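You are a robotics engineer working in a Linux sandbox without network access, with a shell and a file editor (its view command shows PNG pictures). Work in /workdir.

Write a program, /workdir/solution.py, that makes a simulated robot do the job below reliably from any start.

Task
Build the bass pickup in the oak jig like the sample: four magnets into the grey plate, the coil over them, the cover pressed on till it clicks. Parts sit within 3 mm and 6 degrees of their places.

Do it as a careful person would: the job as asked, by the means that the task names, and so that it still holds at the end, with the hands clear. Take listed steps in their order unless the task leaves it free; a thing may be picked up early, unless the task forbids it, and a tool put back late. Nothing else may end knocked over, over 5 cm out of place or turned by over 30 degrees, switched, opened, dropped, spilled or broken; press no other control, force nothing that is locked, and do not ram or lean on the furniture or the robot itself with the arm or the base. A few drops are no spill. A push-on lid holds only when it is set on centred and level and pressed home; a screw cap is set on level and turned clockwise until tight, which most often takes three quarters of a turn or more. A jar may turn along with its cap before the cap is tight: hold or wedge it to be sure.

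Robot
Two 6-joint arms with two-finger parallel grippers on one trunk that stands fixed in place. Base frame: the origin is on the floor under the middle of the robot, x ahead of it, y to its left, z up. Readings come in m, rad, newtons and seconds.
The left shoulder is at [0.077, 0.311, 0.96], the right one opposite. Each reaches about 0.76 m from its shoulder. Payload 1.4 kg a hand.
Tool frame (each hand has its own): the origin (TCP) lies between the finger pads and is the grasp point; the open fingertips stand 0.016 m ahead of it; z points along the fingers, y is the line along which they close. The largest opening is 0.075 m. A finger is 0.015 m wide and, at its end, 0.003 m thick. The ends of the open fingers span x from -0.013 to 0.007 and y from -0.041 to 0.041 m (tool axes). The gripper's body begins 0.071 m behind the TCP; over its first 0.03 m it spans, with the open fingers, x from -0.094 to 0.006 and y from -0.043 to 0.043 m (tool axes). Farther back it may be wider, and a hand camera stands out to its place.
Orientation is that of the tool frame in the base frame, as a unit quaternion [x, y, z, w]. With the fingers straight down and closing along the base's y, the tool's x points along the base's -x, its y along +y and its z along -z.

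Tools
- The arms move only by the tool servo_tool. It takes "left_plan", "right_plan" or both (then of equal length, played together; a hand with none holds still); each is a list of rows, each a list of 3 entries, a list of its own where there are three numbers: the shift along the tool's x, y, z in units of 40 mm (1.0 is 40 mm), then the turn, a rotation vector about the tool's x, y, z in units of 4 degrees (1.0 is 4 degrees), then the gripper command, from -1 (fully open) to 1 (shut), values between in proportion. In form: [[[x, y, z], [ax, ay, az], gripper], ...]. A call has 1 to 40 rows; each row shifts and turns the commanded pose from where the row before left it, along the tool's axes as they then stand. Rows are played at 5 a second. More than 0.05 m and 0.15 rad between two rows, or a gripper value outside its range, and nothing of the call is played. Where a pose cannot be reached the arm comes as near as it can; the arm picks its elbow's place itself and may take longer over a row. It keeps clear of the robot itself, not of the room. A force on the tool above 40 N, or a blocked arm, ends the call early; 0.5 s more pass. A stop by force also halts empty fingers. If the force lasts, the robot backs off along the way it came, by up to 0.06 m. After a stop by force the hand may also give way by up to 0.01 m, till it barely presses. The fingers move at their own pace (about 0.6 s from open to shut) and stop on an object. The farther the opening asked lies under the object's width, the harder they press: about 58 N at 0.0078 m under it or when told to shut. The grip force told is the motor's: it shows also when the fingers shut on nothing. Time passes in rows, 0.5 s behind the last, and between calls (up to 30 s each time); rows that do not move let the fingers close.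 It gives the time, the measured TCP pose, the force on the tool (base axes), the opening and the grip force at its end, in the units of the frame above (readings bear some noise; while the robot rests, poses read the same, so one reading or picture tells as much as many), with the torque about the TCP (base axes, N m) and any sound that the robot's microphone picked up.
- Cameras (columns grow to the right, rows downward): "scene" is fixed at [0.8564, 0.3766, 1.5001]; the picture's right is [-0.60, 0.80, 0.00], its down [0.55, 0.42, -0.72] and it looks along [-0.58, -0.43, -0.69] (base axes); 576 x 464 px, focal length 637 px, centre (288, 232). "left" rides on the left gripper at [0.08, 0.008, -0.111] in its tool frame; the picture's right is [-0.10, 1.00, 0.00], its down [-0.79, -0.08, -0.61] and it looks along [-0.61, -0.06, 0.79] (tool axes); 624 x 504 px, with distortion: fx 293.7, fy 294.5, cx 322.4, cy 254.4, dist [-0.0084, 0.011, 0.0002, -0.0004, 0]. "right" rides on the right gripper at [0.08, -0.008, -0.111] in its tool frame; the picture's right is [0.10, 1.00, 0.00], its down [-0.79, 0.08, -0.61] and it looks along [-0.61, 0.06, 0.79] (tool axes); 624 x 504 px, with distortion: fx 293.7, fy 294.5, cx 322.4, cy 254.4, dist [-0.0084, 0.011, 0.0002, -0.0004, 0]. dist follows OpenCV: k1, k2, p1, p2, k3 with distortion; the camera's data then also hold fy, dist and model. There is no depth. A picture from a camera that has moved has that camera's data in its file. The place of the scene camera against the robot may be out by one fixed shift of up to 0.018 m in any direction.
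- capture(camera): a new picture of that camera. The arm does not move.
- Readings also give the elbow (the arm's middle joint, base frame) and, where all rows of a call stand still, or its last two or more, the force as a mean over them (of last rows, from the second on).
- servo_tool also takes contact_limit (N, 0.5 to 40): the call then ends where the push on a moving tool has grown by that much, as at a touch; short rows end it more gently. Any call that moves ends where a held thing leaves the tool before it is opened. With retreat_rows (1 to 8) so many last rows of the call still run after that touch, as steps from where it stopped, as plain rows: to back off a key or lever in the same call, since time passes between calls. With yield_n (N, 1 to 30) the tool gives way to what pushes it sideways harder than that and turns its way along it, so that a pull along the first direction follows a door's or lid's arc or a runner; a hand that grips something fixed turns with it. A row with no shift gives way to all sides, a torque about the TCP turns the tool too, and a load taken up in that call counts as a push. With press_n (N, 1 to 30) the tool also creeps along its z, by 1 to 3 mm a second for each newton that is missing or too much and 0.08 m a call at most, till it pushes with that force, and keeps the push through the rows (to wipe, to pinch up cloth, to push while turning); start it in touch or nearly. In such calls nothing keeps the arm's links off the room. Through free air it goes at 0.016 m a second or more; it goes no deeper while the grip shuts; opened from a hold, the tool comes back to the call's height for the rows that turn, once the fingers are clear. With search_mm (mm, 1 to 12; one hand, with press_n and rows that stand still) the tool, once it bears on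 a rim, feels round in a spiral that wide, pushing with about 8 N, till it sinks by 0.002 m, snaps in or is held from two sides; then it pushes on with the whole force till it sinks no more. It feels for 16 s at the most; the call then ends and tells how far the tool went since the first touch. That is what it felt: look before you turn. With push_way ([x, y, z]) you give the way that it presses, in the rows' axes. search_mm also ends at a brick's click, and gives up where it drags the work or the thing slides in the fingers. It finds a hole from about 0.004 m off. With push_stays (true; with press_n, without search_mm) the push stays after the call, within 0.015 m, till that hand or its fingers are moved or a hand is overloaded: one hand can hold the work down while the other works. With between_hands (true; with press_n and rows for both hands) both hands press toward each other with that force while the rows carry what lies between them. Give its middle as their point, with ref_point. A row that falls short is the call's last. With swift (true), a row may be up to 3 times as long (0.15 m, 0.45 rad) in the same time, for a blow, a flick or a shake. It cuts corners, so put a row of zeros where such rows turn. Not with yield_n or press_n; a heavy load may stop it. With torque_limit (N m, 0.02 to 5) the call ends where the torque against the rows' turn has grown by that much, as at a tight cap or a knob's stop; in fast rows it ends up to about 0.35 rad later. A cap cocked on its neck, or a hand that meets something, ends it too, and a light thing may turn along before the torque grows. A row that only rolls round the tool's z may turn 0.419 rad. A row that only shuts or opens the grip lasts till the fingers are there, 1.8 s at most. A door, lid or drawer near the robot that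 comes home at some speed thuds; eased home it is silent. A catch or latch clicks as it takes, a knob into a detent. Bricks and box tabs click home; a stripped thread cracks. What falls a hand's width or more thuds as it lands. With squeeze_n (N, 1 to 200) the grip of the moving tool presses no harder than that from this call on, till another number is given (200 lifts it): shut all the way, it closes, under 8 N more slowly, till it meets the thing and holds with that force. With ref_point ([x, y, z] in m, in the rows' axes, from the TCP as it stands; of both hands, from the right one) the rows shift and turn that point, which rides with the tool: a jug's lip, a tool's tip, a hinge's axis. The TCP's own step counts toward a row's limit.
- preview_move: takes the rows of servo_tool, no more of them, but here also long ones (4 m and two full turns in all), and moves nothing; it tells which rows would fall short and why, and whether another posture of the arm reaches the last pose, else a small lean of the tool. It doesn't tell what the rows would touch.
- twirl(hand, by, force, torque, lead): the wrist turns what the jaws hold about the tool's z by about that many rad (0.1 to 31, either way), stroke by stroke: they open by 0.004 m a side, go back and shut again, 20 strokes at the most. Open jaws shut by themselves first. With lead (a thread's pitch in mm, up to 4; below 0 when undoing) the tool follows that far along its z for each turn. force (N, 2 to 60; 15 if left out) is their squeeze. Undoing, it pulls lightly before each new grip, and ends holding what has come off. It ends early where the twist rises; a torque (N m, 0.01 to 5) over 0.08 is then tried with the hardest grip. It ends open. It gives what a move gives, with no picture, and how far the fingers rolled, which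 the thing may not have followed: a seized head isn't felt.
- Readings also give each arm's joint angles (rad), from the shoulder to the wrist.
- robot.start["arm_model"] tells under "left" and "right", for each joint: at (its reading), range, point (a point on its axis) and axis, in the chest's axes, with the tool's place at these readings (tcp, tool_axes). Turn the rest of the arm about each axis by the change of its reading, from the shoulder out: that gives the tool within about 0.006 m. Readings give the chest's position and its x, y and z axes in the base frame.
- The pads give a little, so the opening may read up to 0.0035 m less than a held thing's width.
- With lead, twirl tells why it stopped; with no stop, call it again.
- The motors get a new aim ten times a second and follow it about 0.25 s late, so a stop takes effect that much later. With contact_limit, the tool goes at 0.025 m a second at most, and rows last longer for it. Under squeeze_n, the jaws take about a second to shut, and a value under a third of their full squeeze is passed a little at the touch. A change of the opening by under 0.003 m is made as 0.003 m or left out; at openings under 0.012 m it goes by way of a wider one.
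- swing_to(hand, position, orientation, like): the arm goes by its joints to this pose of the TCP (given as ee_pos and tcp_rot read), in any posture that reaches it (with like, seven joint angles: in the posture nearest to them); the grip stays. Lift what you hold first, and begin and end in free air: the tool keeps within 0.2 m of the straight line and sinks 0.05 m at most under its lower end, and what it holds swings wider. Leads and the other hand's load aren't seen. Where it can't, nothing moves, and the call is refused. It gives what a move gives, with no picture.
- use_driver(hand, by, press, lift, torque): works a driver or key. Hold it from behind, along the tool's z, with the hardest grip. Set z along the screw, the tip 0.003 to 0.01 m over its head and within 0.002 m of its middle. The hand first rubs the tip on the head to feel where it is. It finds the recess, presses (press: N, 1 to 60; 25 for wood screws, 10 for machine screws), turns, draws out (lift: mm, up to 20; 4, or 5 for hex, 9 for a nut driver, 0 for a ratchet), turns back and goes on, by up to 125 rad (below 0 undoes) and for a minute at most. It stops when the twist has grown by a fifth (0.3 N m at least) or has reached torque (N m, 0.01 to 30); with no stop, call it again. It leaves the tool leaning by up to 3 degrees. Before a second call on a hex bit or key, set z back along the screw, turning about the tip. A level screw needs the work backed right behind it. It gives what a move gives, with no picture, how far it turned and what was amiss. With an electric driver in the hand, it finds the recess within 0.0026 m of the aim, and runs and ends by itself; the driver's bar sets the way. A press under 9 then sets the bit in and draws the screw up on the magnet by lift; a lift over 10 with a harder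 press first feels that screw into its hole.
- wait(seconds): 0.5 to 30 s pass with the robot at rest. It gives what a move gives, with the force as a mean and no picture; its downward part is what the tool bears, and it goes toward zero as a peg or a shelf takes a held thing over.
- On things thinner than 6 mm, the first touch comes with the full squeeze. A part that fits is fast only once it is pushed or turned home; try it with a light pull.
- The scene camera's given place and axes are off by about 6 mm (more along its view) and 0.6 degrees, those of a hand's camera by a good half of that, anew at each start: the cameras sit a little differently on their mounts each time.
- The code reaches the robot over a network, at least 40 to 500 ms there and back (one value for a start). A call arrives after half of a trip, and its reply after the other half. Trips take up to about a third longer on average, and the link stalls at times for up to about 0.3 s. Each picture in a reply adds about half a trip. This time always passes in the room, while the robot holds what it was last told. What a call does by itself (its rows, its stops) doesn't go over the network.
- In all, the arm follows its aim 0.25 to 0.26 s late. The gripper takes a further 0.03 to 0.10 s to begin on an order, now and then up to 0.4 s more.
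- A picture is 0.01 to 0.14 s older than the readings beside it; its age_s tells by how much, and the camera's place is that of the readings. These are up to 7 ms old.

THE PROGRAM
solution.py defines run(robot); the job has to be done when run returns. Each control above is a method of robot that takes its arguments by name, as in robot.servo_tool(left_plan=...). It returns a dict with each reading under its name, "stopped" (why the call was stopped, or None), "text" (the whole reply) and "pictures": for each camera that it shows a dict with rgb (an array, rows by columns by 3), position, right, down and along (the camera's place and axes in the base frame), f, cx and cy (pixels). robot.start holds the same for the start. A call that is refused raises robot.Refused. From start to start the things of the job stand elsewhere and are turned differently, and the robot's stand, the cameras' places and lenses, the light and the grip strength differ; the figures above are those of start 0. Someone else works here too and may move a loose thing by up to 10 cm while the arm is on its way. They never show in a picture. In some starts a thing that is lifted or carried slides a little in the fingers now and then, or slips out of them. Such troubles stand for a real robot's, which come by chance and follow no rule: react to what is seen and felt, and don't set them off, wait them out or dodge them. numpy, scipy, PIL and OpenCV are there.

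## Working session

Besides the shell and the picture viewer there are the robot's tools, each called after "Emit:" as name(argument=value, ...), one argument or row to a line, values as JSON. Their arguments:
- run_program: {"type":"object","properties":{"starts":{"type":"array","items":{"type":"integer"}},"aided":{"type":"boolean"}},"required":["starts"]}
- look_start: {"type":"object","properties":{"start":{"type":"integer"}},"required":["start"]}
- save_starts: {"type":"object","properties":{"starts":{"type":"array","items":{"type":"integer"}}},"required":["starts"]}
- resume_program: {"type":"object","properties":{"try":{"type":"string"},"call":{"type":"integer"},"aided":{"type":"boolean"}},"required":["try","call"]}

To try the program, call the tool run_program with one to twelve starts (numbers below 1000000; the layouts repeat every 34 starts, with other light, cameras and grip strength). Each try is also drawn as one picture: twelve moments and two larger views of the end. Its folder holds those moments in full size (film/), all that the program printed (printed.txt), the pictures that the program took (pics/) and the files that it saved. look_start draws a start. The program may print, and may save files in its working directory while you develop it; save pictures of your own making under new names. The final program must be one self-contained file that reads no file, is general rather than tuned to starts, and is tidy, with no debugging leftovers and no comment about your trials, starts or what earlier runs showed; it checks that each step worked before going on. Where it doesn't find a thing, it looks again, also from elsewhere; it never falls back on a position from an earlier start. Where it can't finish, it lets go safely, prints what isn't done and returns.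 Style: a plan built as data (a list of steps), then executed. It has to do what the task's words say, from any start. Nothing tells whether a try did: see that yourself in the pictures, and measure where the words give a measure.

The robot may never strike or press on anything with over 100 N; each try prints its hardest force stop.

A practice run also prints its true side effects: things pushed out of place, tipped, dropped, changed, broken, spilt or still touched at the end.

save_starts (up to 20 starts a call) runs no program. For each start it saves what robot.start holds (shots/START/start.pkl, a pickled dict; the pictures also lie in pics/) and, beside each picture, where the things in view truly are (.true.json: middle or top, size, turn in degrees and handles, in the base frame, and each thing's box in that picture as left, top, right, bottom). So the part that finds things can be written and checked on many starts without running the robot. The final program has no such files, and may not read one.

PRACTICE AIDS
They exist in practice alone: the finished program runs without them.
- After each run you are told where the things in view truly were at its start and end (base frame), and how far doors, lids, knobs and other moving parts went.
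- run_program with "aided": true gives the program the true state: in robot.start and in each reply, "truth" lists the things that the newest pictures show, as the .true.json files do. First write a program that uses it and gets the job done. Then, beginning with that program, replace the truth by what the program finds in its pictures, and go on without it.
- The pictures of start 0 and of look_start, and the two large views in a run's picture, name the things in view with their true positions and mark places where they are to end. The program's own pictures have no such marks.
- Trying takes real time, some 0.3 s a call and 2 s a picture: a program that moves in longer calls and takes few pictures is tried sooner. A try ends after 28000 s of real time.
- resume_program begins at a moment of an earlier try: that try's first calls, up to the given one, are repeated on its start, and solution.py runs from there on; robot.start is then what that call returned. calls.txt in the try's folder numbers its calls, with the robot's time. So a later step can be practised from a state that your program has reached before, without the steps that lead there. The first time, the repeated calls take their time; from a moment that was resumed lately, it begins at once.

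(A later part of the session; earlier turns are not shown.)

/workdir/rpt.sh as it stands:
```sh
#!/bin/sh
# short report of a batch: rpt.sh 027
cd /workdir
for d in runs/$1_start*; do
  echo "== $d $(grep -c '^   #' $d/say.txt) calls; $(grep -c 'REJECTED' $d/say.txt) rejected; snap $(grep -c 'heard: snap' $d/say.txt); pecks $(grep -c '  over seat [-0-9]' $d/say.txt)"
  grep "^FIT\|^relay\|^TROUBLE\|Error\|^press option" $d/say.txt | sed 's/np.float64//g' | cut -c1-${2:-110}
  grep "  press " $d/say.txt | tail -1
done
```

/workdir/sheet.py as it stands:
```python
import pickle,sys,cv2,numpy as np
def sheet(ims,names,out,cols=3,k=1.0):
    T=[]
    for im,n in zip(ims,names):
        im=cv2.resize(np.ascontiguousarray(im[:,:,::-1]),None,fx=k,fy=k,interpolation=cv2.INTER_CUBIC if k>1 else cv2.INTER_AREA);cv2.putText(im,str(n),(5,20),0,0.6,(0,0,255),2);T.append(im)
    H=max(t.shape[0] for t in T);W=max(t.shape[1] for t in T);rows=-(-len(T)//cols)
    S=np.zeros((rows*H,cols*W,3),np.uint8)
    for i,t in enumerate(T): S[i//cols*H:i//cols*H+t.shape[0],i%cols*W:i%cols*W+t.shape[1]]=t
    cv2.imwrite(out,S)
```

```bash
cd /workdir && sed -n 1,330p src/f_job.py
```

```text
# ---------------------------------------------------------------- looking about

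PARTS = {COIL: 1, COVER: 1, MAGNET: 4}
SEATS = {0: MAGNET, 1: MAGNET, 2: MAGNET, 3: MAGNET, "coil": COIL, "cover": COVER}
OVERVIEWS = (((0.43, 0.28, -90), (0.41, 0.2, 0), (0.43, 0.12, 90), (0.43, 0.0, 70)),       # x, y outward, yaw of the hand
             ((0.52, 0.3, 60), (0.33, 0.26, -60), (0.33, 0.08, -30), (0.5, 0.14, -50)))


class Lookout:
    """Moves the arms over the bench, and keeps track of what is on it."""

    def __init__(self, robot):
        self.robot = robot
        self.arms = [Arm(robot, hand) for hand in HANDS]
        self.world, self.bench = World(), Bench()
        self.jig = self.sample = None
        self.loose = []         # parts that lie about
        self.fitted = {}        # parts in the jig, by their seats
        self.working = None     # the arm that is over the bench

    @property
    def things(self):
        return [thing for thing in (self.jig, self.sample, *self.loose, *self.fitted.values()) if thing]

    def seat(self, name):
        """Where a part belongs."""
        shape = SEATS[name]
        if shape is MAGNET:
            return self.jig.pose @ pose((HOLES[name], 0, shape.size[2] - HOLE_DEPTH))
        tops = np.array([self.fitted[hole].place[1:] for hole in range(4)])
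        along = HOLES @ tops
        return level((*tops.mean(0), PLATE + shape.size[2]), np.arctan2(along[1], along[0]))

    def missing(self, shape):
        """How many things of this shape are not accounted for."""
        return PARTS.get(shape, 1) - sum(thing.shape.name == shape.name for thing in self.things)

    def travel(self, arm, goal, grip=None):
        """Goes to these joint angles in an arch that is high enough for all that is in the way."""
        points = hand_surface(max(arm.opening, grip or 0))
        if arm.load:
            points = np.vstack([points, apply(arm.load.seat, arm.load.shape.shell)])
        share = (1 - np.cos(np.linspace(0, np.pi, 25)))[:, None] / 2
        arch = np.sqrt(np.sin(np.pi * share)) * [0, -1, 0, 0, 0, 0]
        paths = np.array([arm.joints + (goal - arm.joints) * share + height * arch for height in np.arange(0, 0.6, 0.05)])
        paths = np.clip(paths, arm.chain.low + 0.01, arm.chain.high - 0.01)
        tools = arm.calibration.tool(paths)
        gaps = self.bench.gaps(tools, points, self.things).min(-1)
        run = np.r_[0, np.cumsum(np.linalg.norm(np.diff(apply(tools[0], points), axis=0), axis=-1).max(-1))]
        wanted = np.minimum(25 * MM, np.minimum(gaps[0, 0] + 0.3 * run, gaps[0, -1] + 0.3 * (run[-1] - run)))
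        path = paths[np.argmax(np.minimum((gaps - wanted).min(-1), -1 * MM))]
        path = path[[4, 8, 12, 16, 20, 24]] if run[-1] > 40 * MM else path[[12, 24]]
        way = np.clip((path[-1] - path[-2]) / 0.01, -1, 1)
        path[-1] += np.abs(way) * arm.leads(way)
        arm.play(path, grip, rest=2)

    def park(self, arm):
        side = np.sign(arm.chain.points[0, 1])
        self.travel(arm, arm.chain.solve(level((0.22, 0.47 * side, 1.0)) @ pointing_down()), None if arm.load else 20 * MM)
        arm.swing(arm.aim)
        self.working = None

    def call_in(self, arm):
        """Makes way for this arm."""
        if self.working not in (None, arm):
            self.park(self.working)
        self.working = arm

    def look_at(self, point, distance, arms=None, yaw=None, earlier=(), target=None):
        """Points a hand camera steeply at a spot, from another side than the earlier views; yaw is a wish for the hand."""
        yaws, leans, further = (grid.ravel() for grid in np.meshgrid(np.arange(-150, 151, 15) * DEG, np.arange(-40, 41, 10) * DEG, (0, 0.2)))
        self.bench.map(self.things)
        options = []
        for arm in arms or self.arms:
            cameras = level((0, 0, 0), yaws) @ pointing_down(leans) @ arm.calibration.mount
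            rays = cameras[:, :3, :3] @ np.array([0, -0.35, 0.937])
            cameras[:, :3, 3] = point - distance * (1 + further[:, None]) * rays
            tools = cameras @ inverse(arm.calibration.mount)
            joints = arm.calibration.joints(tools)
            gaps = self.bench.gaps(tools, hand_surface(arm.opening), self.things).min(-1)
            cost = np.arccos(-rays[:, 2]) + 2 * further + 0.25 * (arm is not self.working)
            cost += 0 if yaw is None else 0.5 * np.abs(yaws - yaw)
            for view in earlier:
                cost += np.exp(-np.sum((cameras - view.camera)[:, :3, 3] ** 2, 1) / (0.4 * distance) ** 2)
            cost[(arm.chain.room(joints) < 0.08) | (gaps < 20 * MM)] = np.inf
            options.append((cost.min(), arm, joints[cost.argmin()]))
        cost, arm, joints = min(options, key=lambda option: option[0])
        if not np.isfinite(cost):
            return None
        self.call_in(arm)
        self.travel(arm, joints, 20 * MM)
        return self.observe(arm, target=target, reach=20 * MM)

    def mask(self, view, thing, load=None):
        """What the hand, its load and nearer things hide of a thing."""
        camera = view.camera
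        solids = [apply(inverse(view.calibration.mount) @ load.seat, load.shape.shell)] if load else []
        for other in self.things:
            nearer = np.linalg.norm((other.pose - camera)[:3, 3]) < np.linalg.norm((thing.pose - camera)[:3, 3])
            shell = apply(inverse(camera) @ other.pose, other.shape.shell)
            if (other.top > thing.top + 2 * MM or nearer and other.top >= thing.top) and shell[:, 2].min() > 0.02:
                solids.append(shell)
        return view.picture.hidden(solids)

    def spot(self, view, thing, reach, load=None):
        """Looks for a thing near its known place: None if that is out of view, else its sighting or False."""
        picture, shape = view.picture, thing.shape
        frame = inverse(view.camera) @ thing.pose
        distance = np.linalg.norm(frame[:3, 3])
        if distance > 0.45 or view.camera[2, 3] - thing.top < 0.2 * distance or frame[2, 3] < 0.5 * distance:
            return None
        mask = self.mask(view, thing, load)
        _, _, facing, visible = picture.outline(shape, frame, mask)
        if visible.sum() < (0.2 if shape is JIG else 0.6) * facing.sum():
            return None
        if reach:
            yaws = [0] if shape.round else np.arange(-6, 7, 3) * DEG
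            matches = [match for match in picture.search(shape, frame, (reach, reach), yaws, mask) if match[0] > 0.4]
            if not matches:
                return False
            frame = max(matches, key=lambda match: match[0] - 0.2 * np.linalg.norm((match[1] - frame)[:3, 3]) / reach)[1]
        turn = 0.003 if shape.round else 0.015
        sighting = picture.fit(shape, frame, np.array([turn] * 3 + [2 * MM] * 3), mask)
        return sighting if sighting.found > shape.proof else False

    def observe(self, arm, loose=1.0, target=None, reach=14 * MM):
        """Takes a picture and measures the known things in it; a target is sought within the given reach."""
        view = arm.look(loose)
        steady = sum(other.calibration is view.calibration and self.jig in other.sightings for other in self.world.views) > 2
        for thing in self.things + ([] if target in self.things + [None] else [target]):
            if self.jig and (view.sightings or thing is not self.sample):
                span = (0 if steady else 25 * MM) if thing is self.jig else reach if thing is target else 7 * MM
                sighting = self.spot(view, thing, min(span, 7 * MM) if thing.top > PLATE + 9 * MM else span, arm.load)
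                if sighting:
                    self.world.accept(view, thing, sighting)
        arm.stray = view.stray
        if view.sightings and not arm.load:
            self.bench.carve(view)
        return view

    def find_jig(self, views):
        """Searches the whole bench for the jig."""
        centre = level((0.5, 0, PLATE))
        for view in views:
            picture, mask = view.picture, view.picture.hidden([])
            for _, frame, scale in picture.search(JIG, inverse(view.camera) @ centre, (0.22, 0.33), np.arange(0, 180, 5) * DEG,
                                                  mask, (0.94, 1, 1.06), 1.6 * MM)[:3]:
                frame[:3, 3] /= scale
                sighting = picture.fit(JIG, frame, np.array([0.05] * 3 + [5 * MM] * 3), mask, 5)
                if sighting.seen > 0.8 and sighting.found > 0.82:
                    frame = view.camera @ sighting.pose
                    self.jig = Thing(JIG, level((*frame[:2, 3], PLATE), yaw_of(frame) % np.pi))
                    self.world.accept(view, self.jig, sighting)
                    return

    def anchor(self, view):
        """Measures the jig in a view whose pose is still rough."""
        picture, mask = view.picture, view.picture.hidden([])
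        for _, frame, scale in picture.search(JIG, inverse(view.camera) @ self.jig.pose, (45 * MM, 45 * MM),
                                              np.arange(-9, 10, 3) * DEG, mask, np.arange(0.88, 1.13, 0.04))[:1]:
            frame[:3, 3] /= scale
            sighting = picture.fit(JIG, frame, np.array([0.05] * 3 + [5 * MM] * 3), mask, 5)
            if sighting.seen > 0.7 and sighting.found > 0.8:
                self.world.accept(view, self.jig, sighting)

    def overview(self, arm, spots):
        side = np.sign(arm.chain.points[0, 1])
        views = [self.look_at(np.array([x, y * side, PLATE]), 0.29, [arm], yaw * side * DEG) for x, y, yaw in spots]
        return [view for view in views if view]

    def calibrate(self):
        """Finds the jig and calibrates both arms on it and on their own fingers; gives the views taken."""
        for arm in self.arms:
            arm.find_fingers(Picture(self.robot.start["pictures"][arm.hand]))
            self.park(arm)
        views = {arm: [] for arm in self.arms}
        for spots, arm in itertools.product(OVERVIEWS, self.arms):
            if not self.jig or not views[arm]:
                new = self.overview(arm, spots)
                for view in new:
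                    arm.find_fingers(view.picture)
                views[arm] += new
                if not self.jig:
                    self.find_jig(new)
        if not self.jig:
            raise Trouble("the jig is nowhere to be seen")
        for arm in self.arms[::-1]:
            close = []
            for distance in (0.25, 0.22):
                close += filter(None, [self.look_at(self.jig.pose[:3, 3], distance, [arm], earlier=close)])
            views[arm] += close
            for view in views[arm][::-1]:
                if self.jig not in view.sightings:
                    self.anchor(view)
                self.bench.carve(view)
        return sum(views.values(), [])

    def hints(self, view, shape):
        """What looks like a thing of this shape on the bench, each as (how much so, its pose to the camera)."""
        if shape not in view.hints:
            picture, mask = view.picture, view.picture.hidden([])
            region = level((self.jig.place[1] - 0.06, self.jig.place[2] + 0.03, TABLE + shape.size[2]))
            yaws = [0] if shape.round else np.arange(0, 180, 4) * DEG
            view.hints[shape] = []
            for score, frame, _ in picture.search(shape, inverse(view.camera) @ region, (0.22, 0.35), yaws, mask)[:14]:
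                if score > 0.45 and np.linalg.norm(frame[:3, 3]) < 0.45:
                    sighting = picture.fit(shape, frame, np.array([0.003 if shape.round else 0.015] * 3 + [2 * MM] * 3), mask)
                    dull = shape is MAGNET and not picture.bright_disc(sighting.pose)
                    view.hints[shape].append((score * sighting.found ** 2 * sighting.seen * (0.3 if dull else 1), frame))
        return view.hints[shape]

    def confirm(self, thing, views, looks=2, arms=None):
        """Looks at a thing from close by, and if it does not show, from elsewhere; the views join the given ones."""
        own = []
        for _ in range(looks):
            view = self.look_at(thing.pose[:3, 3], 0.19 if thing.shape.round else 0.22, arms, earlier=own, target=thing)
            if view:
                own.append(view)
                views.append(view)
                if thing in view.sightings:
                    return True
        return False

    def find(self, shape, views):
        """Checks the likeliest places in these views till no thing of this shape is missing."""
        failed = []
        while self.missing(shape) > 0 and len(failed) < 3:
            hints = [(rating, Thing(shape, view.camera @ frame)) for view in views for rating, frame in self.hints(view, shape)]
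            hints = [(rating, thing) for rating, thing in hints
                     if all(self.bench.gap(other, thing.pose[None, :3, 3] * [1, 1, 0])[0] > 4 * MM for other in self.things + failed)]
            ratings = [rating + 0.5 * sum(more for more, other in hints if np.linalg.norm(other.place[1:] - thing.place[1:]) < 9 * MM)
                       for rating, thing in hints]
            say('hints', shape.name, [(round(float(r), 2), (h[1].place * [57.3, 1000, 1000]).round().tolist()) for r, h in sorted(zip(ratings, hints), key=lambda e: -e[0])[:1]])  # DEV
            if max(ratings, default=0) < 0.3:
                return
            thing = hints[np.argmax(ratings)][1]
            if not self.confirm(thing, views):
                failed.append(thing)
                continue
            for view in views:
                sighting = thing not in view.sightings and view in self.world.views and self.spot(view, thing, 7 * MM)
                if sighting:
                    self.world.accept(view, thing, sighting)
            if shape is SAMPLE:
                self.sample = thing
            else:
                self.loose.append(thing)

    def check_seats(self, views):
        """Sees which seats of the jig are filled."""
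        fitted = {}
        for name, shape in SEATS.items():
            if shape is MAGNET or all(hole in fitted for hole in range(4)):
                self.fitted = {**self.fitted, **fitted}
                thing = self.fitted.get(name) or Thing(FITTED.get(shape, shape), self.seat(name))
                for view in views:
                    sighting = thing not in view.sightings and self.spot(view, thing, 4 * MM)
                    if sighting:
                        self.world.accept(view, thing, sighting)
                if any(thing in view.sightings for view in views) or name == "coil" and "cover" in self.fitted:
                    fitted[name] = thing
        self.fitted = fitted

    def take_stock(self, views=()):
        """Finds out anew where all parts are, beginning with these views if there are any."""
        views = list(views)
        if not views:
            for _ in range(2):
                views += filter(None, [self.look_at(self.jig.pose[:3, 3], 0.23, earlier=views)])
            self.check_seats(views)
            self.loose = [thing for thing in self.loose if any(thing in view.sightings for view in views) or self.confirm(thing, views)]
        for spots, arm in [((), self.arms[0]), *itertools.product(OVERVIEWS[::-1], self.arms)]:
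            views += self.overview(arm, spots)
            for shape in (SAMPLE, *PARTS):
                self.find(shape, views)
            if all(self.missing(shape) <= 0 for shape in PARTS):
                return
        raise Trouble("not to be seen: " + ", ".join(shape.name for shape in PARTS if self.missing(shape) > 0))


# ---------------------------------------------------------------- handling the parts

class Job(Lookout):
    """Takes the parts to their seats."""

    # Where a part is aimed at each try, along the fingers' width and across it.
    PECKS = np.array([(0, 0), (0, 0), (1.4, 0), (-1.4, 0), (0, 1.3), (0, -1.3), (2.8, 0), (-2.8, 0)]) * MM

    def __init__(self, robot):
        super().__init__(robot)
        self.area = None        # corners of the part of the bench where things were found
        self.order = None       # the holes in the order in which they are filled
        self.setbacks = 0       # failures since the last success; they vary the choice of posture
        self.chance = np.random.default_rng(0)
        self.clicked = self.clear = False

    def survey(self):
        self.take_stock([] if self.jig else self.calibrate())
        places = np.array([thing.place[1:] for thing in self.things])
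        self.area = places.min(0), places.max(0)
        self.bench.map(self.things)
        hardness = []
        for hole, neighbour in ((3, 2), (0, 1)):
            others = [*filter(None, (self.jig, self.sample)), Thing(MAGNET, self.seat(neighbour))]
            grasps = grasp(MAGNET, HANDLING[MAGNET].leans)
            hardness.append(min(way.cost for arm in self.arms for way in postures(arm, self.bench, others, MAGNET, self.seat(hole), grasps)))
        self.order = (0, 1, 2, 3) if hardness[0] < hardness[1] else (3, 2, 1, 0)

    def transfer(self, thing, source, goal, tilts=(0,)):
        """The best way to take a part from one frame to another."""
        others = [other for other in self.things if other is not thing]
        leans = HANDLING[thing.shape].leans
        grasps = grasp(thing.shape, leans)
        liking = ((leans - 10 * DEG) / (55 * DEG)) ** 2 + 0.5 * self.setbacks * self.chance.random(len(leans))
        ways = []
        for arm in self.arms:
            takes = postures(arm, self.bench, others, thing.shape, source, grasps)
            puts = postures(arm, self.bench, others, thing.shape, goal, grasps, tilts)
            ways += [Transfer(0.7 * take.cost + put.cost + extra + 0.2 * (arm is not self.working), arm, hold, take, put)
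                     for hold, take, put, extra in zip(grasps, takes, puts, liking)]
        return min(ways, key=lambda way: way.cost)

    def free_spots(self, thing):
        """Poses on the bench with room for a part, among the places where things were found."""
        (near, right), (_, left) = self.area
        spots = np.array(list(itertools.product(np.arange(near, self.jig.place[1], 0.015), np.arange(right, left, 0.015), [TABLE])))
        space = np.min([self.bench.gap(other, spots) for other in self.things if other is not thing], 0) - thing.shape.size[0] / 2
        merit = np.minimum(space, 40 * MM) - 0.15 * np.linalg.norm(spots[:, :2] - [max(0.38, near + 0.02), 0], axis=1)
        chosen = []
```

```bash
cd /workdir && sed -n 331,620p src/f_job.py; cat devtail.py
```

```text
        for spot in spots[np.argsort(-merit)][space[np.argsort(-merit)] > 6 * MM]:
            if len(chosen) < 4 and all(np.linalg.norm(spot - other) > 50 * MM for other in chosen):
                chosen.append(spot)
        yaws = [0] if thing.shape.round else np.arange(0, 180, 30) * DEG
        return [level(spot + [0, 0, thing.shape.size[2]], yaw) for spot in chosen for yaw in yaws]

    def aim_at(self, arm, target, points, accuracy, tries, watch=None):
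        """Repeats a descent onto target() till these points of the tool arrive within the accuracy; gives the last view."""
        for attempt in range(tries):
            arm.descend(target())
            view = self.observe(arm, target=watch)
            if arm.load:
                self.check_load(arm, view)
            miss = apply(arm.tool, points) - apply(target(), points)
            say('  aim', (miss.mean(0) * 1000).round(2), np.abs(miss[:, :2]).max().round(5) * 1000, arm.leads(arm.way) * 1000)  # DEV
            close = np.linalg.norm(miss[:, :2], axis=1).max() < accuracy and abs(miss[:, 2].mean()) < 2 * MM
            arm.learn(target(), 0.3 if close else 0.6 if attempt == 0 else 0.45)
            if close:
                break
        return view

    def measure_load(self, arm, view):
        """How the part in the fingers shows in a view."""
        load = arm.load
        if arm.opening < load.shape.size[1] - 4 * MM:
            arm.load = None
            raise Trouble(f"the {load.shape.name} is not in the fingers")
        doubt = [0.003, 0.003, 0.003, 1 * MM, 0.3 * MM, 1 * MM] if load.shape.round else [0.005, 0.03, 0.005, 2 * MM, 0.5 * MM, 2 * MM]
        return view.picture.fit(load.shape, load.seen, np.array(doubt), view.picture.hidden([]), either=load.shape is COVER)

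    def check_load(self, arm, view):
        sighting = self.measure_load(arm, view)
        say('  load', round(sighting.seen, 2), round(sighting.found, 2), as_six(inverse(arm.load.seen) @ sighting.pose) * 1000, arm.opening)  # DEV

    def pick(self, thing, way):
        arm, shape = way.arm, thing.shape
        tips = np.array([[0, 0, 11 * MM]])
        above = shape.size[2] - HANDLING[shape].tips + 5 * MM

        def target(height=0.0):
            return raised(thing.pose @ way.take.turn @ way.grasp, height)

        self.confirm(thing, [], 1, [arm])
        self.call_in(arm)
        self.travel(arm, arm.along(target(above + 15 * MM)), way.take.opening)
        views = [self.observe(arm, target=thing)]
        views.append(self.aim_at(arm, lambda: target(above), tips, 0.3 * (way.take.opening - shape.size[1]), 4, thing))
        if not any(thing in view.sightings for view in views):
            raise Trouble(f"the {shape.name} is no longer where it was")
        self.aim_at(arm, target, tips, 2.2 * MM, 3, thing)
        arm.relax()
        arm.play(grip=0, rest=5)
        self.loose.remove(thing)
        slip = as_six(way.grasp @ inverse(arm.tool) @ thing.pose @ way.take.turn)
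        say('  seat', slip * 1000)  # DEV
        seat = inverse(way.grasp) @ motion(slip * [0, 1, 0, 1, 0, 1])     # the pads centre and square the part
        arm.load = Load(shape, seat, inverse(arm.calibration.mount) @ seat, thing.pose, way.take)
        view = self.observe(arm)
        self.check_load(arm, view)  # DEV
        arm.load.seen = self.measure_load(arm, view).pose
        arm.rise(35 * MM)
        self.check_load(arm, self.observe(arm))

    def release(self, arm, opening):
        arm.relax()
        arm.play(grip=opening, rest=4)
        arm.load = None
        arm.rise(30 * MM)

    def set_down(self, arm, frame, posture):
        """Stands the part that the hand holds on the bench."""
        shape = arm.load.shape

        def target(height=0.0):
            return raised(frame @ posture.turn @ inverse(arm.load.seat), height)

        self.travel(arm, arm.along(target(28 * MM)))
        self.aim_at(arm, lambda: target(6 * MM), arm.load.seat[None, :3, 3], 4 * MM, 2)
        arm.descend(target(1 * MM), 5 * MM)
        rest = arm.tool @ arm.load.seat
        thing = Thing(shape, level((*rest[:2, 3], frame[2, 3]), yaw_of(rest)))
        self.release(arm, posture.opening)
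        self.loose.append(thing)
        if thing not in self.observe(arm, target=thing).sightings and not self.confirm(thing, []):
            raise Trouble(f"the {shape.name} does not stand where it was put down")
        return thing

    def insert(self, way, name):
        """Lowers the part that the hand holds into its seat, and lets go."""
        arm, shape = way.arm, way.arm.load.shape
        handling = HANDLING[shape]
        ends = np.array([[-1, 0, 0], [1, 0, 0]]) * (0 if shape.round else HOLES[-1]) - [0, 0, shape.size[2]]
        foot = pose((0, 0, -shape.size[2]))
        aside = np.zeros(2)

        def target(height):
            return raised(self.seat(name) @ foot @ way.put.turn @ pose((*aside, 0)) @ inverse(arm.load.seat @ foot), height)

        def over_seat():
            return (arm.tool @ arm.load.seat @ foot)[2, 3] - (self.seat(name) @ foot)[2, 3]

        hover = handling.entry + 4 * MM
        self.travel(arm, arm.along(target(max(hover, 18 * MM) + 12 * MM)))
        self.check_load(arm, self.observe(arm))
        for aside in self.PECKS:
            self.aim_at(arm, lambda: target(hover), apply(arm.load.seat, ends), handling.accuracy, 3)
            arm.descend(target(handling.entry - 1.5 * MM), 7 * MM)
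            self.check_load(arm, self.observe(arm, 3))
            say('  over seat', over_seat() * 1000, (apply(arm.tool @ arm.load.seat, ends) - apply(self.seat(name), ends)).mean(0) * 1000)  # DEV
            if over_seat() < handling.entry - 2.5 * MM:
                break
            arm.relax()
            arm.rise(10 * MM)
        else:
            raise Trouble(f"the {shape.name} does not go in")
        if over_seat() > 1.5 * MM:
            depths = np.linspace(0, over_seat() + 2 * MM, int(over_seat() / (3 * MM)) + 3)
            path = arm.along(raised(arm.tool, -depths))
            arm.play(arm.aim + path - path[0], rest=2)
            self.check_load(arm, self.observe(arm, 3))
            say('  over seat finally', over_seat() * 1000)  # DEV
        self.release(arm, way.put.opening)

    def fit(self, name):
        """Brings a part into this seat, by way of a better place to take it from if need be."""
        shape, seat = SEATS[name], self.seat(name)
        tilts = HANDLING[shape].tilts
        self.bench.map(self.things)
        choices = [(self.transfer(thing, thing.pose, seat, tilts), thing) for thing in self.loose if thing.shape is shape]
        if not choices:
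            raise Trouble(f"no {shape.name} is at hand")
        way, thing = min(choices, key=lambda choice: choice[0].cost)
        say('direct', [round(float(c[0].cost), 2) for c in choices])  # DEV
        if way.cost > 3.5:
            relays = [(self.transfer(thing, thing.pose, spot), self.transfer(thing, spot, seat, tilts), spot)
                      for spot in self.free_spots(thing)]
            for first, second, spot in sorted(relays, key=lambda relay: relay[0].cost + relay[1].cost)[:1]:
                say('relay', first.cost, second.cost, spot[:3, 3])  # DEV
                if first.cost + second.cost + 1.5 < way.cost:
                    self.pick(thing, first)
                    thing = self.set_down(first.arm, spot, first.put)
                    way = self.transfer(thing, thing.pose, self.seat(name), tilts)
        if not np.isfinite(way.cost):
            raise Trouble(f"neither arm can bring the {shape.name} to the jig")
        say('FIT', shape.name, name, way.arm.hand, 'cost %.2f %.2f %.2f' % (way.cost, way.take.cost, way.put.cost), 'lean %.0f yaws %.0f %.0f tilt %.0f' % (np.arcsin(way.grasp[2, 0]) / DEG, yaw_of(thing.pose @ way.take.turn) / DEG, yaw_of(seat @ way.put.turn) / DEG, way.put.turn[2, 1] / DEG), way.take.opening, way.put.opening)  # DEV
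        self.pick(thing, way)
        self.insert(way, name)
        self.fitted[name] = thing = Thing(FITTED.get(shape, shape), self.seat(name))
        self.observe(way.arm, target=thing)
        seen = self.confirm(thing, [], 3)
        for k, t in self.fitted.items(): say('  fitted', k, seen, (inverse(self.jig.pose) @ t.pose)[:3, 3] * 1000, round((t.place[0] - self.jig.place[0]) / DEG, 1))  # DEV
        if not seen:
            raise Trouble(f"the {shape.name} does not show in its seat")

    def press_posture(self):
        """The arm, tool pose, opening and way to push with which the cover is pressed with the least strain."""
        cover = self.fitted["cover"]
        yaws, leans, slants = (grid.ravel() for grid in np.meshgrid(
            np.arange(0, 360, 15) * DEG, np.r_[-40:-4:4, 6:31:6] * DEG, (0, 0.1, 0.2)))
        spans = np.arange(7, 21) * MM
        xs, ys = np.abs(np.outer(np.sin(yaws), spans)), np.abs(np.outer(np.cos(yaws), spans))
        land = np.minimum(np.hypot(xs[..., None] - HOLES, ys[..., None]).min(-1) - 5 * MM, COVER.size[1] / 2 - ys)
        openings = 2 * spans[land.argmax(1)] - 3 * MM
        tips = np.outer(np.sign(leans), (-6 * MM, 0, 0)) + [0, 0, 16 * MM]
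        tools = cover.pose @ level((0, 0, 0), yaws) @ pointing_down(leans) @ pose(-tips)
        gaps = self.bench.gaps(tools, hand_surface(30 * MM), [thing for thing in (self.sample, *self.loose) if thing]).min(-1)
        options = []
        for arm in self.arms:
            outward = (cover.pose[:3, 3] - arm.chain.points[0]) * [1, 1, 0]
            pushes = np.outer(slants, outward / np.linalg.norm(outward)) - [0, 0, 1]
            joints = arm.calibration.joints(tools)
            room = np.minimum(arm.chain.room(joints), arm.chain.room(arm.calibration.joints(raised(tools, 28 * MM))) + 0.03)
            strain = 25 * arm.give(np.nan_to_num(joints), tips, (pushes[:, None] @ tools[:, :3, :3])[:, 0]) / arm.MOST_GIVE
            cost = (np.sum(strain ** 2, 1) + 5 * slants ** 2 + (1 - np.minimum(room / 0.25, 1)) ** 2
                    + 0.2 * self.setbacks * self.chance.random(len(yaws)))
            best = np.where((room > 0.03) & (gaps > 10 * MM), cost, np.inf).argmin()
            if room[best] > 0.03 and gaps[best] > 10 * MM:
                options.append((cost[best], arm, inverse(cover.pose) @ tools[best], openings[best], tips[best], pushes[best]))
                say('press option', arm.hand, round(cost[best], 2), yaws[best] / DEG, leans[best] / DEG, slants[best], openings[best], strain[best], room[best])  # DEV
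        if not options:
            raise Trouble("neither arm can press on the cover")
        return min(options, key=lambda option: option[0])[1:]

    def press_cover(self):
        """Presses on the cover beside the magnets, harder and harder, till it clicks."""
        cover = self.fitted["cover"]
        arm, stance, opening, tip, push = self.press_posture()
        self.call_in(arm)
        self.travel(arm, arm.along(raised(cover.pose @ stance, 25 * MM)), opening)
        self.aim_at(arm, lambda: raised(cover.pose @ stance, 9 * MM), tip[None], 1.5 * MM, 3)
        arm.descend(raised(cover.pose @ stance, 2 * MM), 6 * MM)
        try:
            for force in (10, 16, 20, 23, 25, 33):
                arm.press(tip, force * push)
                say('  press', force, arm.reply.get(arm.hand + '_mean force'), (inverse(cover.pose) @ arm.tool @ np.r_[tip, 1])[:3] * 1000)  # DEV
                if "snap" in arm.heard:
                    break
            arm.play([arm.joints], pace=0.4, rest=1)
        finally:
            self.clicked = "snap" in arm.heard
        arm.rise(30 * MM)
        if not self.clicked:
            raise Trouble("the cover does not click")

    def let_go(self):
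        """Puts back what a hand still holds, and lifts it clear of the bench."""
        arm = self.working
        if arm:
            arm.relax()
            if not arm.load:
                arm.play(grip=max(arm.opening, 20 * MM), rest=4)
            arm.rise(30 * MM)
            if arm.load:
                self.set_down(arm, arm.load.origin, arm.load.taken)

    def withdraw(self):
        if self.working:
            self.park(self.working)
        self.clear = True

    def recover(self):
        self.setbacks += 1
        self.let_go()
        if self.order and not self.clicked:
            self.take_stock()


# ---------------------------------------------------------------- the plan

@dataclass
class Step:
    name: str
    work: Callable
    done: Callable


def plan(job):
    def filled(number):
        return job.order is not None and job.order[number] in job.fitted

    return [
        Step("find the jig and the parts", job.survey, lambda: job.order is not None),
        *(Step(f"set magnet {number + 1} into the plate", lambda number=number: job.fit(job.order[number]),
               lambda number=number: filled(number)) for number in range(4)),
        Step("lay the coil over the magnets", lambda: job.fit("coil"), lambda: "coil" in job.fitted),
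        Step("set the cover on", lambda: job.fit("cover"), lambda: "cover" in job.fitted),
        Step("press the cover till it clicks", job.press_cover, lambda: job.clicked),
        Step("take the hands clear", job.withdraw, lambda: job.clear),
    ]


def attempt(robot, work):
    """Does some work; tells whether that went without trouble."""
    try:
        work()
    except (Trouble, robot.Refused) as trouble:
        print(trouble)
        say('TROUBLE', trouble)  # DEV
        return False
    return True


def run(robot):
    job = Job(robot)
    steps = plan(job)
    failures = Counter()
    while pending := [step for step in steps if not step.done()]:
        step = pending[0]
        say('STEP', step.name)  # DEV
        if attempt(robot, step.work):
            job.setbacks = 0
            continue
        failures[step.name] += 1
        if failures[step.name] > RETRIES:
            attempt(robot, job.let_go)
            attempt(robot, job.withdraw)
            print("Not done:", "; ".join(step.name for step in steps if not step.done()))
            return
        attempt(robot, job.recover)

# ======== DEV ONLY
import pickle, traceback
np.set_printoptions(precision=2, suppress=True, linewidth=220)
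def say(*a):
    with open('say.txt', 'a') as f: print(*a, file=f)
class Tap:
    def __init__(s, robot): s._r = robot; s.start = robot.start; s.Refused = robot.Refused; s.log = []; s.known = set(); s.first = set()
    def __getattr__(s, name):
        def call(**kw):
            try: r = getattr(s._r, name)(**kw)
            except s.Refused as e:
                s.log.append((name, kw, 'Refused: %s' % e)); say('   REFUSED', name, e); raise
            s.log.append((name, kw, r))
            if name != 'capture':
                h = kw.get('hand') or ('left' if 'left_plan' in kw else 'right')
                extra = [k + ': ' + str(v) for k, v in r.items() if k not in ('text', 'truth', 'pictures', 'stopped', 'time') and not k.startswith(('left_', 'right_', 'chest')) and 'allow a turn' not in k]
                say('   #%d t=%.1f %s %s' % (len(s.log), r.get('time', -1), name[:5], h[0]), len(kw.get(h + '_plan', [])), {k: (np.round(np.array(v, float), 2).tolist()) for k, v in kw.items() if k not in ('left_plan', 'right_plan', 'hand', 'position', 'orientation', 'like')} or '',
                    r.get(h + '_ee_pos'), 'F', r.get(h + '_force'), 'op', r.get(h + '_opening'), r.get(h + '_gripper_force'), (r.get('stopped') or '')[:70], *[e[:80] for e in extra])
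            else: say('   #%d capture %s' % (len(s.log), kw['camera']))
            now = {'%s %s y%d t%d' % (t['name'].split()[-1], [round(c * 1000) for c in t['centre']], t['yaw'], t['tilt']) for t in r.get('truth', []) if t['name'] in ('rod magnet', 'copper coil', 'black pickup cover', 'grey bobbin plate')}
            if name == 'capture' and now - s.known: say('     TRUE', *sorted(now - s.known)); s.known = {k for k in s.known if k in now or len(s.log) < 25} | now | s.first; s.first |= now if len(s.log) < 25 else set()
            return r
        return call
_accept = World.accept
def accept(self, view, thing, sighting, *a):
    c = self.cost; pre = as_six(inverse(sighting.pose) @ inverse(view.camera) @ thing.pose) * 1000
    ok = _accept(self, view, thing, sighting, *a)
    say('      ', thing.shape.name, 'seen %.2f found %.2f' % (sighting.seen, sighting.found), 'ok' if ok else 'REJECTED', 'dc %.1f' % (self.cost - c), pre.round(1), (thing.place * [57.3, 1000, 1000]).round(1))
    return ok
World.accept = accept
_run = run
def run(robot):
    tap = Tap(robot)
    try: _run(tap)
    except Exception: say(traceback.format_exc()); print(traceback.format_exc()[-90:])
    finally: pickle.dump((robot.start, tap.log), open('log.pkl', 'wb'))
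```

```bash
cd /workdir && ./rpt.sh 029 100 | head -120; cat replay.py; cat t11.py; cat shots.py
```

```text
== runs/029_start136 308 calls; 1 rejected; snap 1; pecks 7
FIT magnet 3 left cost 0.35 -0.12 -0.10 lean -30 yaws -30 -32 tilt 0 0.0235 0.0235
FIT magnet 2 right cost 0.82 -0.12 0.03 lean -35 yaws 10 78 tilt 0 0.0235 0.0235
FIT magnet 1 right cost 0.52 -0.12 -0.07 lean -35 yaws -0 78 tilt 0 0.0235 0.0235
FIT magnet 0 left cost 2.10 -0.12 1.16 lean -40 yaws 0 -82 tilt 0 0.0235 0.0235
FIT coil coil right cost 1.14 -0.06 0.31 lean -35 yaws 58 88 tilt -4 0.039 0.039
FIT cover cover left cost 3.40 1.92 1.82 lean 20 yaws -75 88 tilt -4 0.045 0.045
press option right 1.33 285.0 -28.0 0.2 0.037 [-0.03  0.9   0.46  0.31 -0.09  0.02] 0.23372793951984
press option left 1.52 210.0 -32.0 0.2 0.019 [ 0.03  0.91  0.49  0.44  0.18 -0.03] 0.213881628266815
  press 23 [-4.02, -2.17, 22.52] [ 2.02  1.98 -5.83]
== runs/029_start139 252 calls; 1 rejected; snap 0; pecks 8
FIT magnet 3 right cost 0.35 -0.12 -0.10 lean -30 yaws 0 29 tilt 0 0.0235 0.0235
FIT magnet 2 right cost 0.52 -0.12 -0.07 lean -35 yaws 0 79 tilt 0 0.0235 0.0235
FIT magnet 1 right cost 0.40 -0.08 0.33 lean 30 yaws 160 -91 tilt 0 0.0235 0.0235
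FIT magnet 0 right cost 0.45 -0.09 -0.02 lean -30 yaws 50 79 tilt 0 0.0235 0.0235
relay inf 0.8329123880429488 [0.4  0.05 0.81]
TROUBLE neither arm can bring the coil to the jig
relay inf 0.8943955782633302 [0.4  0.05 0.81]
TROUBLE neither arm can bring the coil to the jig
relay inf 1.061391655037699 [0.4  0.05 0.81]
TROUBLE neither arm can bring the coil to the jig
relay inf 1.1863631165781847 [0.4  0.05 0.81]
TROUBLE neither arm can bring the coil to the jig
== runs/029_start141 392 calls; 0 rejected; snap 1; pecks 16
FIT magnet 3 right cost -0.14 -0.12 -0.05 lean 10 yaws -80 -82 tilt 0 0.0235 0.0235
FIT magnet 2 right cost -0.15 -0.12 -0.07 lean 10 yaws 130 -92 tilt 0 0.0235 0.0235
FIT magnet 1 right cost -0.15 -0.11 -0.07 lean 10 yaws -60 -92 tilt 0 0.0235 0.0235
FIT magnet 0 right cost 0.53 -0.07 -0.09 lean -35 yaws 30 88 tilt 0 0.0235 0.0235
FIT coil coil right cost -0.10 -0.07 -0.06 lean 5 yaws 62 -93 tilt 0 0.039 0.039
FIT cover cover right cost 0.16 -0.09 -0.07 lean -20 yaws 15 88 tilt 0 0.045 0.045
press option right 0.87 300.0 -16.0 0.1 0.034999999999999996 [ 0.03  0.8   0.41 -0.05  0.   -0.01] 0
  press 23 [-4.06, -1.54, 21.83] [ 0.69 -0.41 -5.43]
== runs/029_start146 380 calls; 0 rejected; snap 1; pecks 10
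FIT magnet 3 left cost 0.66 -0.12 -0.08 lean -40 yaws 0 -30 tilt 0 0.0235 0.0235
FIT magnet 2 right cost 0.89 -0.12 0.15 lean -40 yaws 0 70 tilt 0 0.0235 0.0235
FIT magnet 1 right cost 1.26 0.52 0.07 lean -40 yaws 40 70 tilt 0 0.0235 0.0235
relay 0.07063811552726684 0.7789927856445903 [0.45 0.02 0.82]
FIT magnet 0 right cost 0.99 -0.12 0.05 lean -40 yaws 60 70 tilt 0 0.0235 0.0235
FIT coil coil right cost 0.97 -0.03 0.86 lean 30 yaws -82 -90 tilt 4 0.039 0.039
FIT cover cover right cost 2.24 -0.10 1.49 lean -40 yaws 83 90 tilt -8 0.045 0.045
press option right 1.53 270.0 -32.0 0.2 0.034999999999999996 [ 0.03  0.92  0.48  0.46 -0.17  0.03] 0
press option left 2.89 239.99999999999997 -40.0 0.2 0.034999999999999996 [ 0.02  1.01  0.56  1.11 -0
  press 23 [-6.16, -3.95, 21.23] [ 2.24  0.15 -7.3 ]
== runs/029_start156 301 calls; 0 rejected; snap 1; pecks 8
FIT magnet 3 right cost 0.68 -0.12 0.03 lean -30 yaws 0 21 tilt 0 0.0235 0.0235
FIT magnet 2 right cost 0.89 -0.12 0.15 lean -40 yaws 10 71 tilt 0 0.0235 0.0235
FIT magnet 1 right cost 0.65 -0.07 0.57 lean 30 yaws -60 -99 tilt 0 0.0235 0.0235
FIT magnet 0 right cost 1.47 0.70 0.16 lean -40 yaws 50 71 tilt 0 0.0235 0.0235
FIT coil coil right cost 3.02 -0.05 2.23 lean -40 yaws 71 91 tilt -8 0.039 0.039
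FIT cover cover right cost 2.77 1.37 1.61 lean 35 yaws -90 -88 tilt 8 0.045 0.045
press option right 1.52 315.0 -32.0 0.2 0.025 [-0.02  0.91  0.49  0.48  0.16 -0.03] 0.28026313438834
  press 23 [-3.66, -0.85, 22.65] [-1.07  3.12 -4.64]
== runs/029_start157 657 calls; 18 rejected; snap 0; pecks 5
FIT magnet 0 left cost 0.54 -0.12 -0.05 lean -35 yaws 0 -31 tilt 0 0.0235 0.0235
FIT magnet 1 left cost 1.18 -0.12 0.43 lean -40 yaws 0 -72 tilt 0 0.0235 0.0235
FIT magnet 2 left cost 0.89 -0.12 0.15 lean -40 yaws 0 -72 tilt 0 0.0235 0.0235
FIT magnet 3 left cost 0.77 -0.12 0.02 lean -40 yaws 0 -72 tilt 0 0.0235 0.0235
relay 0.043586231766732215 2.0227070934592724 [0.45 0.07 0.81]
FIT coil coil left cost 2.01 0.70 1.31 lean 35 yaws 60 89 tilt -8 0.039 0.039
TROUBLE the coil does not show in its seat
TROUBLE not to be seen: coil
TROUBLE no coil is at hand
TROUBLE not to be seen: coil
relay inf 1.3518437503836271 [0.45 0.04 0.82]
TROUBLE neither arm can bring the magnet to the jig
TROUBLE not to be seen: coil
TROUBLE no coil is at hand
TROUBLE not to be seen: coil
relay inf 1.920751906218406 [0.44 0.02 0.82]
TROUBLE neither arm can bring the magnet to the jig
TROUBLE not to be seen: coil
TROUBLE no coil is at hand
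== runs/029_start159 373 calls; 5 rejected; snap 1; pecks 15
FIT magnet 3 right cost 0.26 -0.12 -0.06 lean -25 yaws 0 20 tilt 0 0.0235 0.0235
FIT magnet 2 right cost 0.47 -0.11 0.42 lean 30 yaws 120 -100 tilt 0 0.0235 0.0235
FIT magnet 1 right cost 0.20 -0.10 0.14 lean 30 yaws -70 -100 tilt 0 0.0235 0.0235
FIT magnet 0 right cost 0.06 -0.07 -0.02 lean 30 yaws 140 -100 tilt 0 0.0235 0.0235
FIT coil coil right cost 1.97 -0.02 1.31 lean -35 yaws 29 90 tilt -8 0.039 0.039
FIT cover cover right cost 1.37 0.01 1.32 lean 20 yaws 93 -90 tilt 8 0.045 0.045
press option right 1.18 285.0 -24.0 0.2 0.037 [ 0.05  0.87  0.44  0.11 -0.    0.  ] 0.22706080648957
  press 23 [-2.71, -2.05, 22.51] [ 1.7  -0.11 -5.35]
== runs/029_start166 346 calls; 1 rejected; snap 1; pecks 10
FIT magnet 3 left cost 0.65 -0.12 -0.09 lean -40 yaws -0 -29 tilt 0 0.0235 0.0235
FIT magnet 2 right cost 1.01 -0.12 0.26 lean -40 yaws 0 71 tilt 0 0.0235 0.0235
FIT magnet 1 right cost 0.86 -0.12 0.12 lean -40 yaws 10 71 tilt 0 0.0235 0.0235
relay 0.6830638822299617 0.8276304341912896 [ 0.48 -0.03  0.82]
FIT magnet 0 right cost 1.03 -0.12 0.09 lean -40 yaws 0 71 tilt 0 0.0235 0.0235
FIT coil coil right cost 2.82 -0.05 2.03 lean -40 yaws 87 91 tilt -8 0.039 0.039
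FIT cover cover right cost 1.63 0.14 1.33 lean 35 yaws -75 -89 tilt 4 0.045 0.045
press option right 1.68 285.0 -32.0 0.2 0.037 [ 0.    0.93  0.5   0.59 -0.07  0.01] 0.24078137576094
press option left 2.73 225.0 -40.0 0.2 0.025 [ 0.01  1.    0.55  1.08  0.1  -0.01] 0.198893517397233
  press 23 [-5.39, -2.54, 22.01] [-0.32  0.87 -6.31]
import sys,pickle,os,time,runpy
run=sys.argv[1];st,L=pickle.load(open(f'/workdir/runs/{run}/log.pkl','rb'))
class End(BaseException): pass
class Fake:
    class Refused(Exception): pass
    start=st;i=0
    def __getattr__(s,name):
        def call(**kw):
            if s.i>=len(L) or (len(sys.argv)>2 and s.i>=int(sys.argv[2])): raise End('log ends')
            n,k,r=L[s.i];s.i+=1
            if n!=name: raise End(f'diverged at {s.i}: {n} vs {name}')
            if isinstance(r,str): raise s.Refused(r)
            return r
        return call
os.makedirs('/workdir/rp',exist_ok=True);os.chdir('/workdir/rp')
if os.path.exists('say.txt'): os.remove('say.txt')
G={'__name__':'sol'};exec(compile(open('/workdir/solution.py').read(),'/workdir/solution.py','exec'),G)
JOBS=[]
_i=G['Job'].__init__
def init(s,r): _i(s,r);JOBS.append(s)
G['Job'].__init__=init
t=time.time()
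try: G['_run'](G['Tap'](Fake()))
except End as e: print(e)
except G['Trouble'] as e: print('Trouble',e)
print('cpu',round(time.time()-t,1));job=JOBS[0]
if len(sys.argv)>3: globals().update({k:v for k,v in G.items() if not k.startswith('__')});exec(open('/workdir/'+sys.argv[3]).read())
thing=[t for t in job.loose if t.shape is COIL][0];seat=job.seat("coil")
print('jig',job.jig.place,'sample',job.sample and job.sample.place,'coil',thing.place)
others=[o for o in job.things if o is not thing]
for arm in job.arms[:1]:
  print(arm.calibration.errors[:9])
  for yaw in (0,180):
    for tilt in ((-8,) if yaw==0 else (8,)):
      leans=np.array([-40,-35,25,30,35,40])*DEG
      tools=seat@level((0,0,0),yaw*DEG)@pose(turn=(tilt*DEG,0,0))@grasp(COIL,leans)
      q=arm.calibration.joints(tools)
      print(yaw,tilt,arm.chain.room(q),(job.bench.gaps(tools,hand_surface(0.033),others)*1000).round().tolist())
H=((job.bench.heights-TABLE)*1000).round().astype(int)
for i in range(30,56,2): print('%.2f'%job.bench.XS[i],' '.join('%2d'%h if h>13 else ' .' for h in H[i,15:60]))
import pickle,sys
from sheet import sheet
# usage: shots.py run out cols k crop(l,t,r,b) calls...
st,L=pickle.load(open(f'runs/{sys.argv[1]}/log.pkl','rb'))
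l,t,r,b=map(int,sys.argv[5].split(','));idx=[int(x) for x in sys.argv[6:]] or [i+1 for i,x in enumerate(L) if x[0]=='capture']
sheet([list(L[i-1][2]['pictures'].values())[0]['rgb'][t:b,l:r] for i in idx],idx,'view/'+sys.argv[2]+'.png',int(sys.argv[3]),float(sys.argv[4]))
```

```bash
cd /workdir && grep -v "^   #\|^       [a-z]" runs/029_start141/say.txt | cut -c1-150 | sed -n 8,110p
```

```text
hints magnet [(4.33, [-0.0, 581.0, -10.0])]
hints magnet [(3.6, [0.0, 371.0, -41.0])]
STEP set magnet 1 into the plate
direct [-0.14, -0.13, 0.5, -0.14]
FIT magnet 3 right cost -0.14 -0.12 -0.05 lean 10 yaws -80 -82 tilt 0 0.0235 0.0235
  aim [-0.55 -0.78 -0.03] 0.78 [  3.2  14.4   9.6 -10.4  -8.    4.8]
  aim [ 0.12 -1.18 -0.98] 1.1800000000000002 [ 3.55 15.42  8.04 -9.67 -8.57  4.14]
  seat [-3.74  0.42  2.89 -1.98  0.05  0.68]
     TRUE magnet [466, -205, 811] y-117 t0
  load 0.29 1.0 [ 0.01 -0.03 -0.    0.8  -0.01  0.37] 0.0078
     TRUE magnet [465, -205, 843] y-118 t0
  load 0.29 1.0 [ 0.01  0.03  0.   -0.1   0.   -0.1 ] 0.0078
     TRUE magnet [534, -122, 855] y-119 t0
  load 0.29 0.0 [ 0. -0.  0. -0.  0.  0.] 0.0078
     TRUE magnet [534, -122, 834] y-120 t0
  load 0.29 0.86 [ 0.01 -0.04 -0.    0.06 -0.04  0.09] 0.0078
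  aim [-1.34  0.38 -1.62] 1.34 [ 4.69 15.48  6.46 -7.64 -7.98  4.29]
     TRUE magnet [535, -122, 837] y-120 t0
  load 0.29 0.0 [ 0. -0.  0. -0.  0.  0.] 0.0078
  aim [-0.15  0.13  1.41] 0.15 [ 4.08 16.35  0.84 -4.41 -7.57  5.96]
     TRUE magnet [535, -124, 831] y-120 t0
  load 0.29 0.0 [ 0. -0.  0. -0.  0.  0.] 0.0078
  over seat 4.724853734386469 [-0.22 -1.69  4.72]
     TRUE magnet [536, -123, 836] y-120 t0
  load 0.29 0.0 [ 0. -0.  0. -0.  0.  0.] 0.0078
  aim [-0.03 -0.51 -0.2 ] 0.51 [ 4.48 16.87  1.14 -5.12 -6.26  6.82]
     TRUE magnet [534, -125, 831] y-120 t0
  load 0.29 0.86 [ 0.   -0.04 -0.    0.07 -0.04  0.1 ] 0.0078
  over seat 4.770821041103379 [-1.38 -2.08  4.77]
     TRUE magnet [536, -125, 835] y-121 t0
  load 0.29 0.0 [ 0. -0.  0. -0.  0.  0.] 0.0078
  aim [-0.29 -1.18 -0.38] 1.1800000000000002 [ 4.49 14.94  4.76 -8.14 -7.07  7.51]
     TRUE magnet [535, -124, 834] y-121 t0
  load 0.29 0.0 [ 0. -0.  0. -0.  0.  0.] 0.0078
  aim [-0.82  0.23 -1.37] 0.82 [ 6.22 17.06 -0.44 -5.03 -6.07  8.62]
     TRUE magnet [537, -124, 831] y-121 t0
  load 0.29 0.86 [ 0.02 -0.01 -0.   -0.   -0.03  0.01] 0.0078
  over seat 4.6247922095788985 [ 1.72 -1.52  4.62]
     TRUE magnet [534, -122, 834] y-121 t1
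  load 0.29 1.0 [ 0.   -0.06 -0.    0.1  -0.01  0.15] 0.0078
  aim [-1.16 -0.8  -1.73] 1.16 [ 6.02 17.62 -3.16 -3.24 -5.98  8.28]
     TRUE magnet [536, -122, 835] y-121 t0
  load 0.29 0.0 [ 0. -0.  0. -0.  0.  0.] 0.0078
  aim [ 0.13 -0.93 -0.98] 0.93 [ 6.   14.96 -1.71 -6.46 -7.95  8.76]
     TRUE magnet [537, -121, 838] y-121 t0
  load 0.29 0.0 [ 0. -0.  0. -0.  0.  0.] 0.0078
  aim [1.29 0.2  1.72] 1.2899999999999998 [ 6.89 15.81 -5.12 -3.75 -7.84  7.35]
     TRUE magnet [535, -122, 826] y-121 t0
  load 0.29 1.0 [ 0.01 -0.05 -0.    0.03  0.04  0.12] 0.0078
  over seat -0.40593419479850734 [-0.25  1.2  -0.41]
     TRUE magnet [535, -122, 826] y-122 t0
  fitted 3 True [28.64  0.1  16.  ] 0.0
STEP set magnet 2 into the plate
direct [-0.14, 0.53, -0.15]
FIT magnet 2 right cost -0.15 -0.12 -0.07 lean 10 yaws 130 -92 tilt 0 0.0235 0.0235
  aim [0.69 1.   1.42] 1.0 [ 6.73 14.25  1.06 -7.32 -8.37  7.2 ]
  aim [0.04 0.15 0.86] 0.15 [ 6.7  14.91  1.91 -7.47 -8.22  8.19]
  seat [ 1.28 -1.08 -5.29 -1.    0.36 -0.79]
     TRUE magnet [372, -30, 811] y150 t0
  load 0.29 0.0 [ 0.  0. -0.  0.  0. -0.] 0.0078
     TRUE magnet [372, -31, 843] y150 t0
  load 0.29 0.0 [ 0.  0. -0.  0.  0. -0.] 0.0078
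     TRUE magnet [534, -140, 855] y-72 t1
  load 0.29 0.86 [0.01 0.01 0.   0.46 0.01 0.17] 0.0078
     TRUE magnet [537, -141, 837] y-73 t0
  load 0.29 0.86 [ 0.01 -0.    0.    0.48 -0.01  0.19] 0.0078
  aim [1.95 0.34 1.14] 1.95 [ 6.69 16.09  1.11 -6.96  8.    9.05]
     TRUE magnet [534, -140, 833] y-73 t0
  load 0.29 0.0 [ 0.  0. -0.  0.  0. -0.] 0.0078
  aim [-0.82  1.11 -2.84] 1.11 [  5.98  10.52  14.55 -15.19   6.32   7.57]
     TRUE magnet [534, -141, 834] y-73 t0
  load 0.29 0.0 [ 0.  0. -0.  0.  0. -0.] 0.0078
  aim [-0.71  0.77 -1.52] 0.7699999999999999 [  4.8    8.86  12.5  -13.12   6.31   5.27]
     TRUE magnet [536, -122, 826] y-121 t0 magnet [536, -141, 831] y-73 t0
  load 0.29 0.0 [ 0.  0. -0.  0.  0. -0.] 0.0078
  over seat 3.464893482859499 [0.51 0.17 3.46]
     TRUE magnet [535, -122, 826] y-121 t0 magnet [536, -142, 838] y-73 t0
  load 0.29 0.71 [ 0.01  0.02  0.    0.45 -0.02  0.14] 0.0078
  aim [ 0.94 -0.67  1.82] 0.94 [  4.55   7.06  12.68 -13.29   7.76   5.96]
  load 0.29 0.0 [ 0.  0. -0.  0.  0. -0.] 0.0078
  aim [ 0.99 -0.15  2.02] 0.99 [  4.97   9.53  12.89 -12.86   6.23   6.27]
     TRUE magnet [532, -141, 833] y-73 t1
  load 0.29 1.0 [0.02 0.04 0.   0.39 0.02 0.09] 0.0078
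  aim [-2.49  0.4  -2.57] 2.49 [  5.71   9.79  15.66 -14.28   7.37   8.98]
     TRUE magnet [536, -141, 831] y-73 t1
  load 0.29 0.86 [ 0.01  0.01  0.    0.47 -0.03  0.16] 0.0078
  over seat 4.399075831385768 [1.52 0.31 4.4 ]
     TRUE magnet [535, -143, 836] y-73 t0
  load 0.29 1.0 [-0.01  0.05  0.    0.4  -0.04  0.05] 0.0078
  aim [-0.62  0.04 -0.25] 0.62 [  4.85  10.69   9.58 -12.     7.08   6.72]
     TRUE magnet [535, -143, 831] y-73 t0 magnet [536, -121, 826] y-121 t0
  load 0.29 0.0 [ 0.  0. -0.  0.  0. -0.] 0.0078
  over seat 4.50208472239344 [ 0.05 -2.03  4.5 ]
     TRUE magnet [536, -141, 836] y-73 t0
  load 0.29 0.0 [ 0.  0. -0.  0.  0. -0.] 0.0078
  aim [ 0.45 -0.91  0.3 ] 0.91 [  4.82  11.84   7.13 -10.53   7.23   6.  ]
     TRUE magnet [535, -140, 836] y-74 t1
  load 0.29 0.86 [ 0.01 -0.01 -0.    0.51 -0.03  0.22] 0.0078
  aim [-0.26 -0.19 -0.13] 0.25999999999999995 [ 5.7  17.27 -2.08 -1.87  6.38  6.52]
     TRUE magnet [536, -139, 826] y-74 t0
  load 0.29 0.86 [ 0.01 -0.05 -0.    0.61 -0.04  0.34] 0.0078
  over seat -0.21644159501443827 [ 0.52  1.58 -0.22]
     TRUE magnet [536, -140, 826] y-74 t0
```

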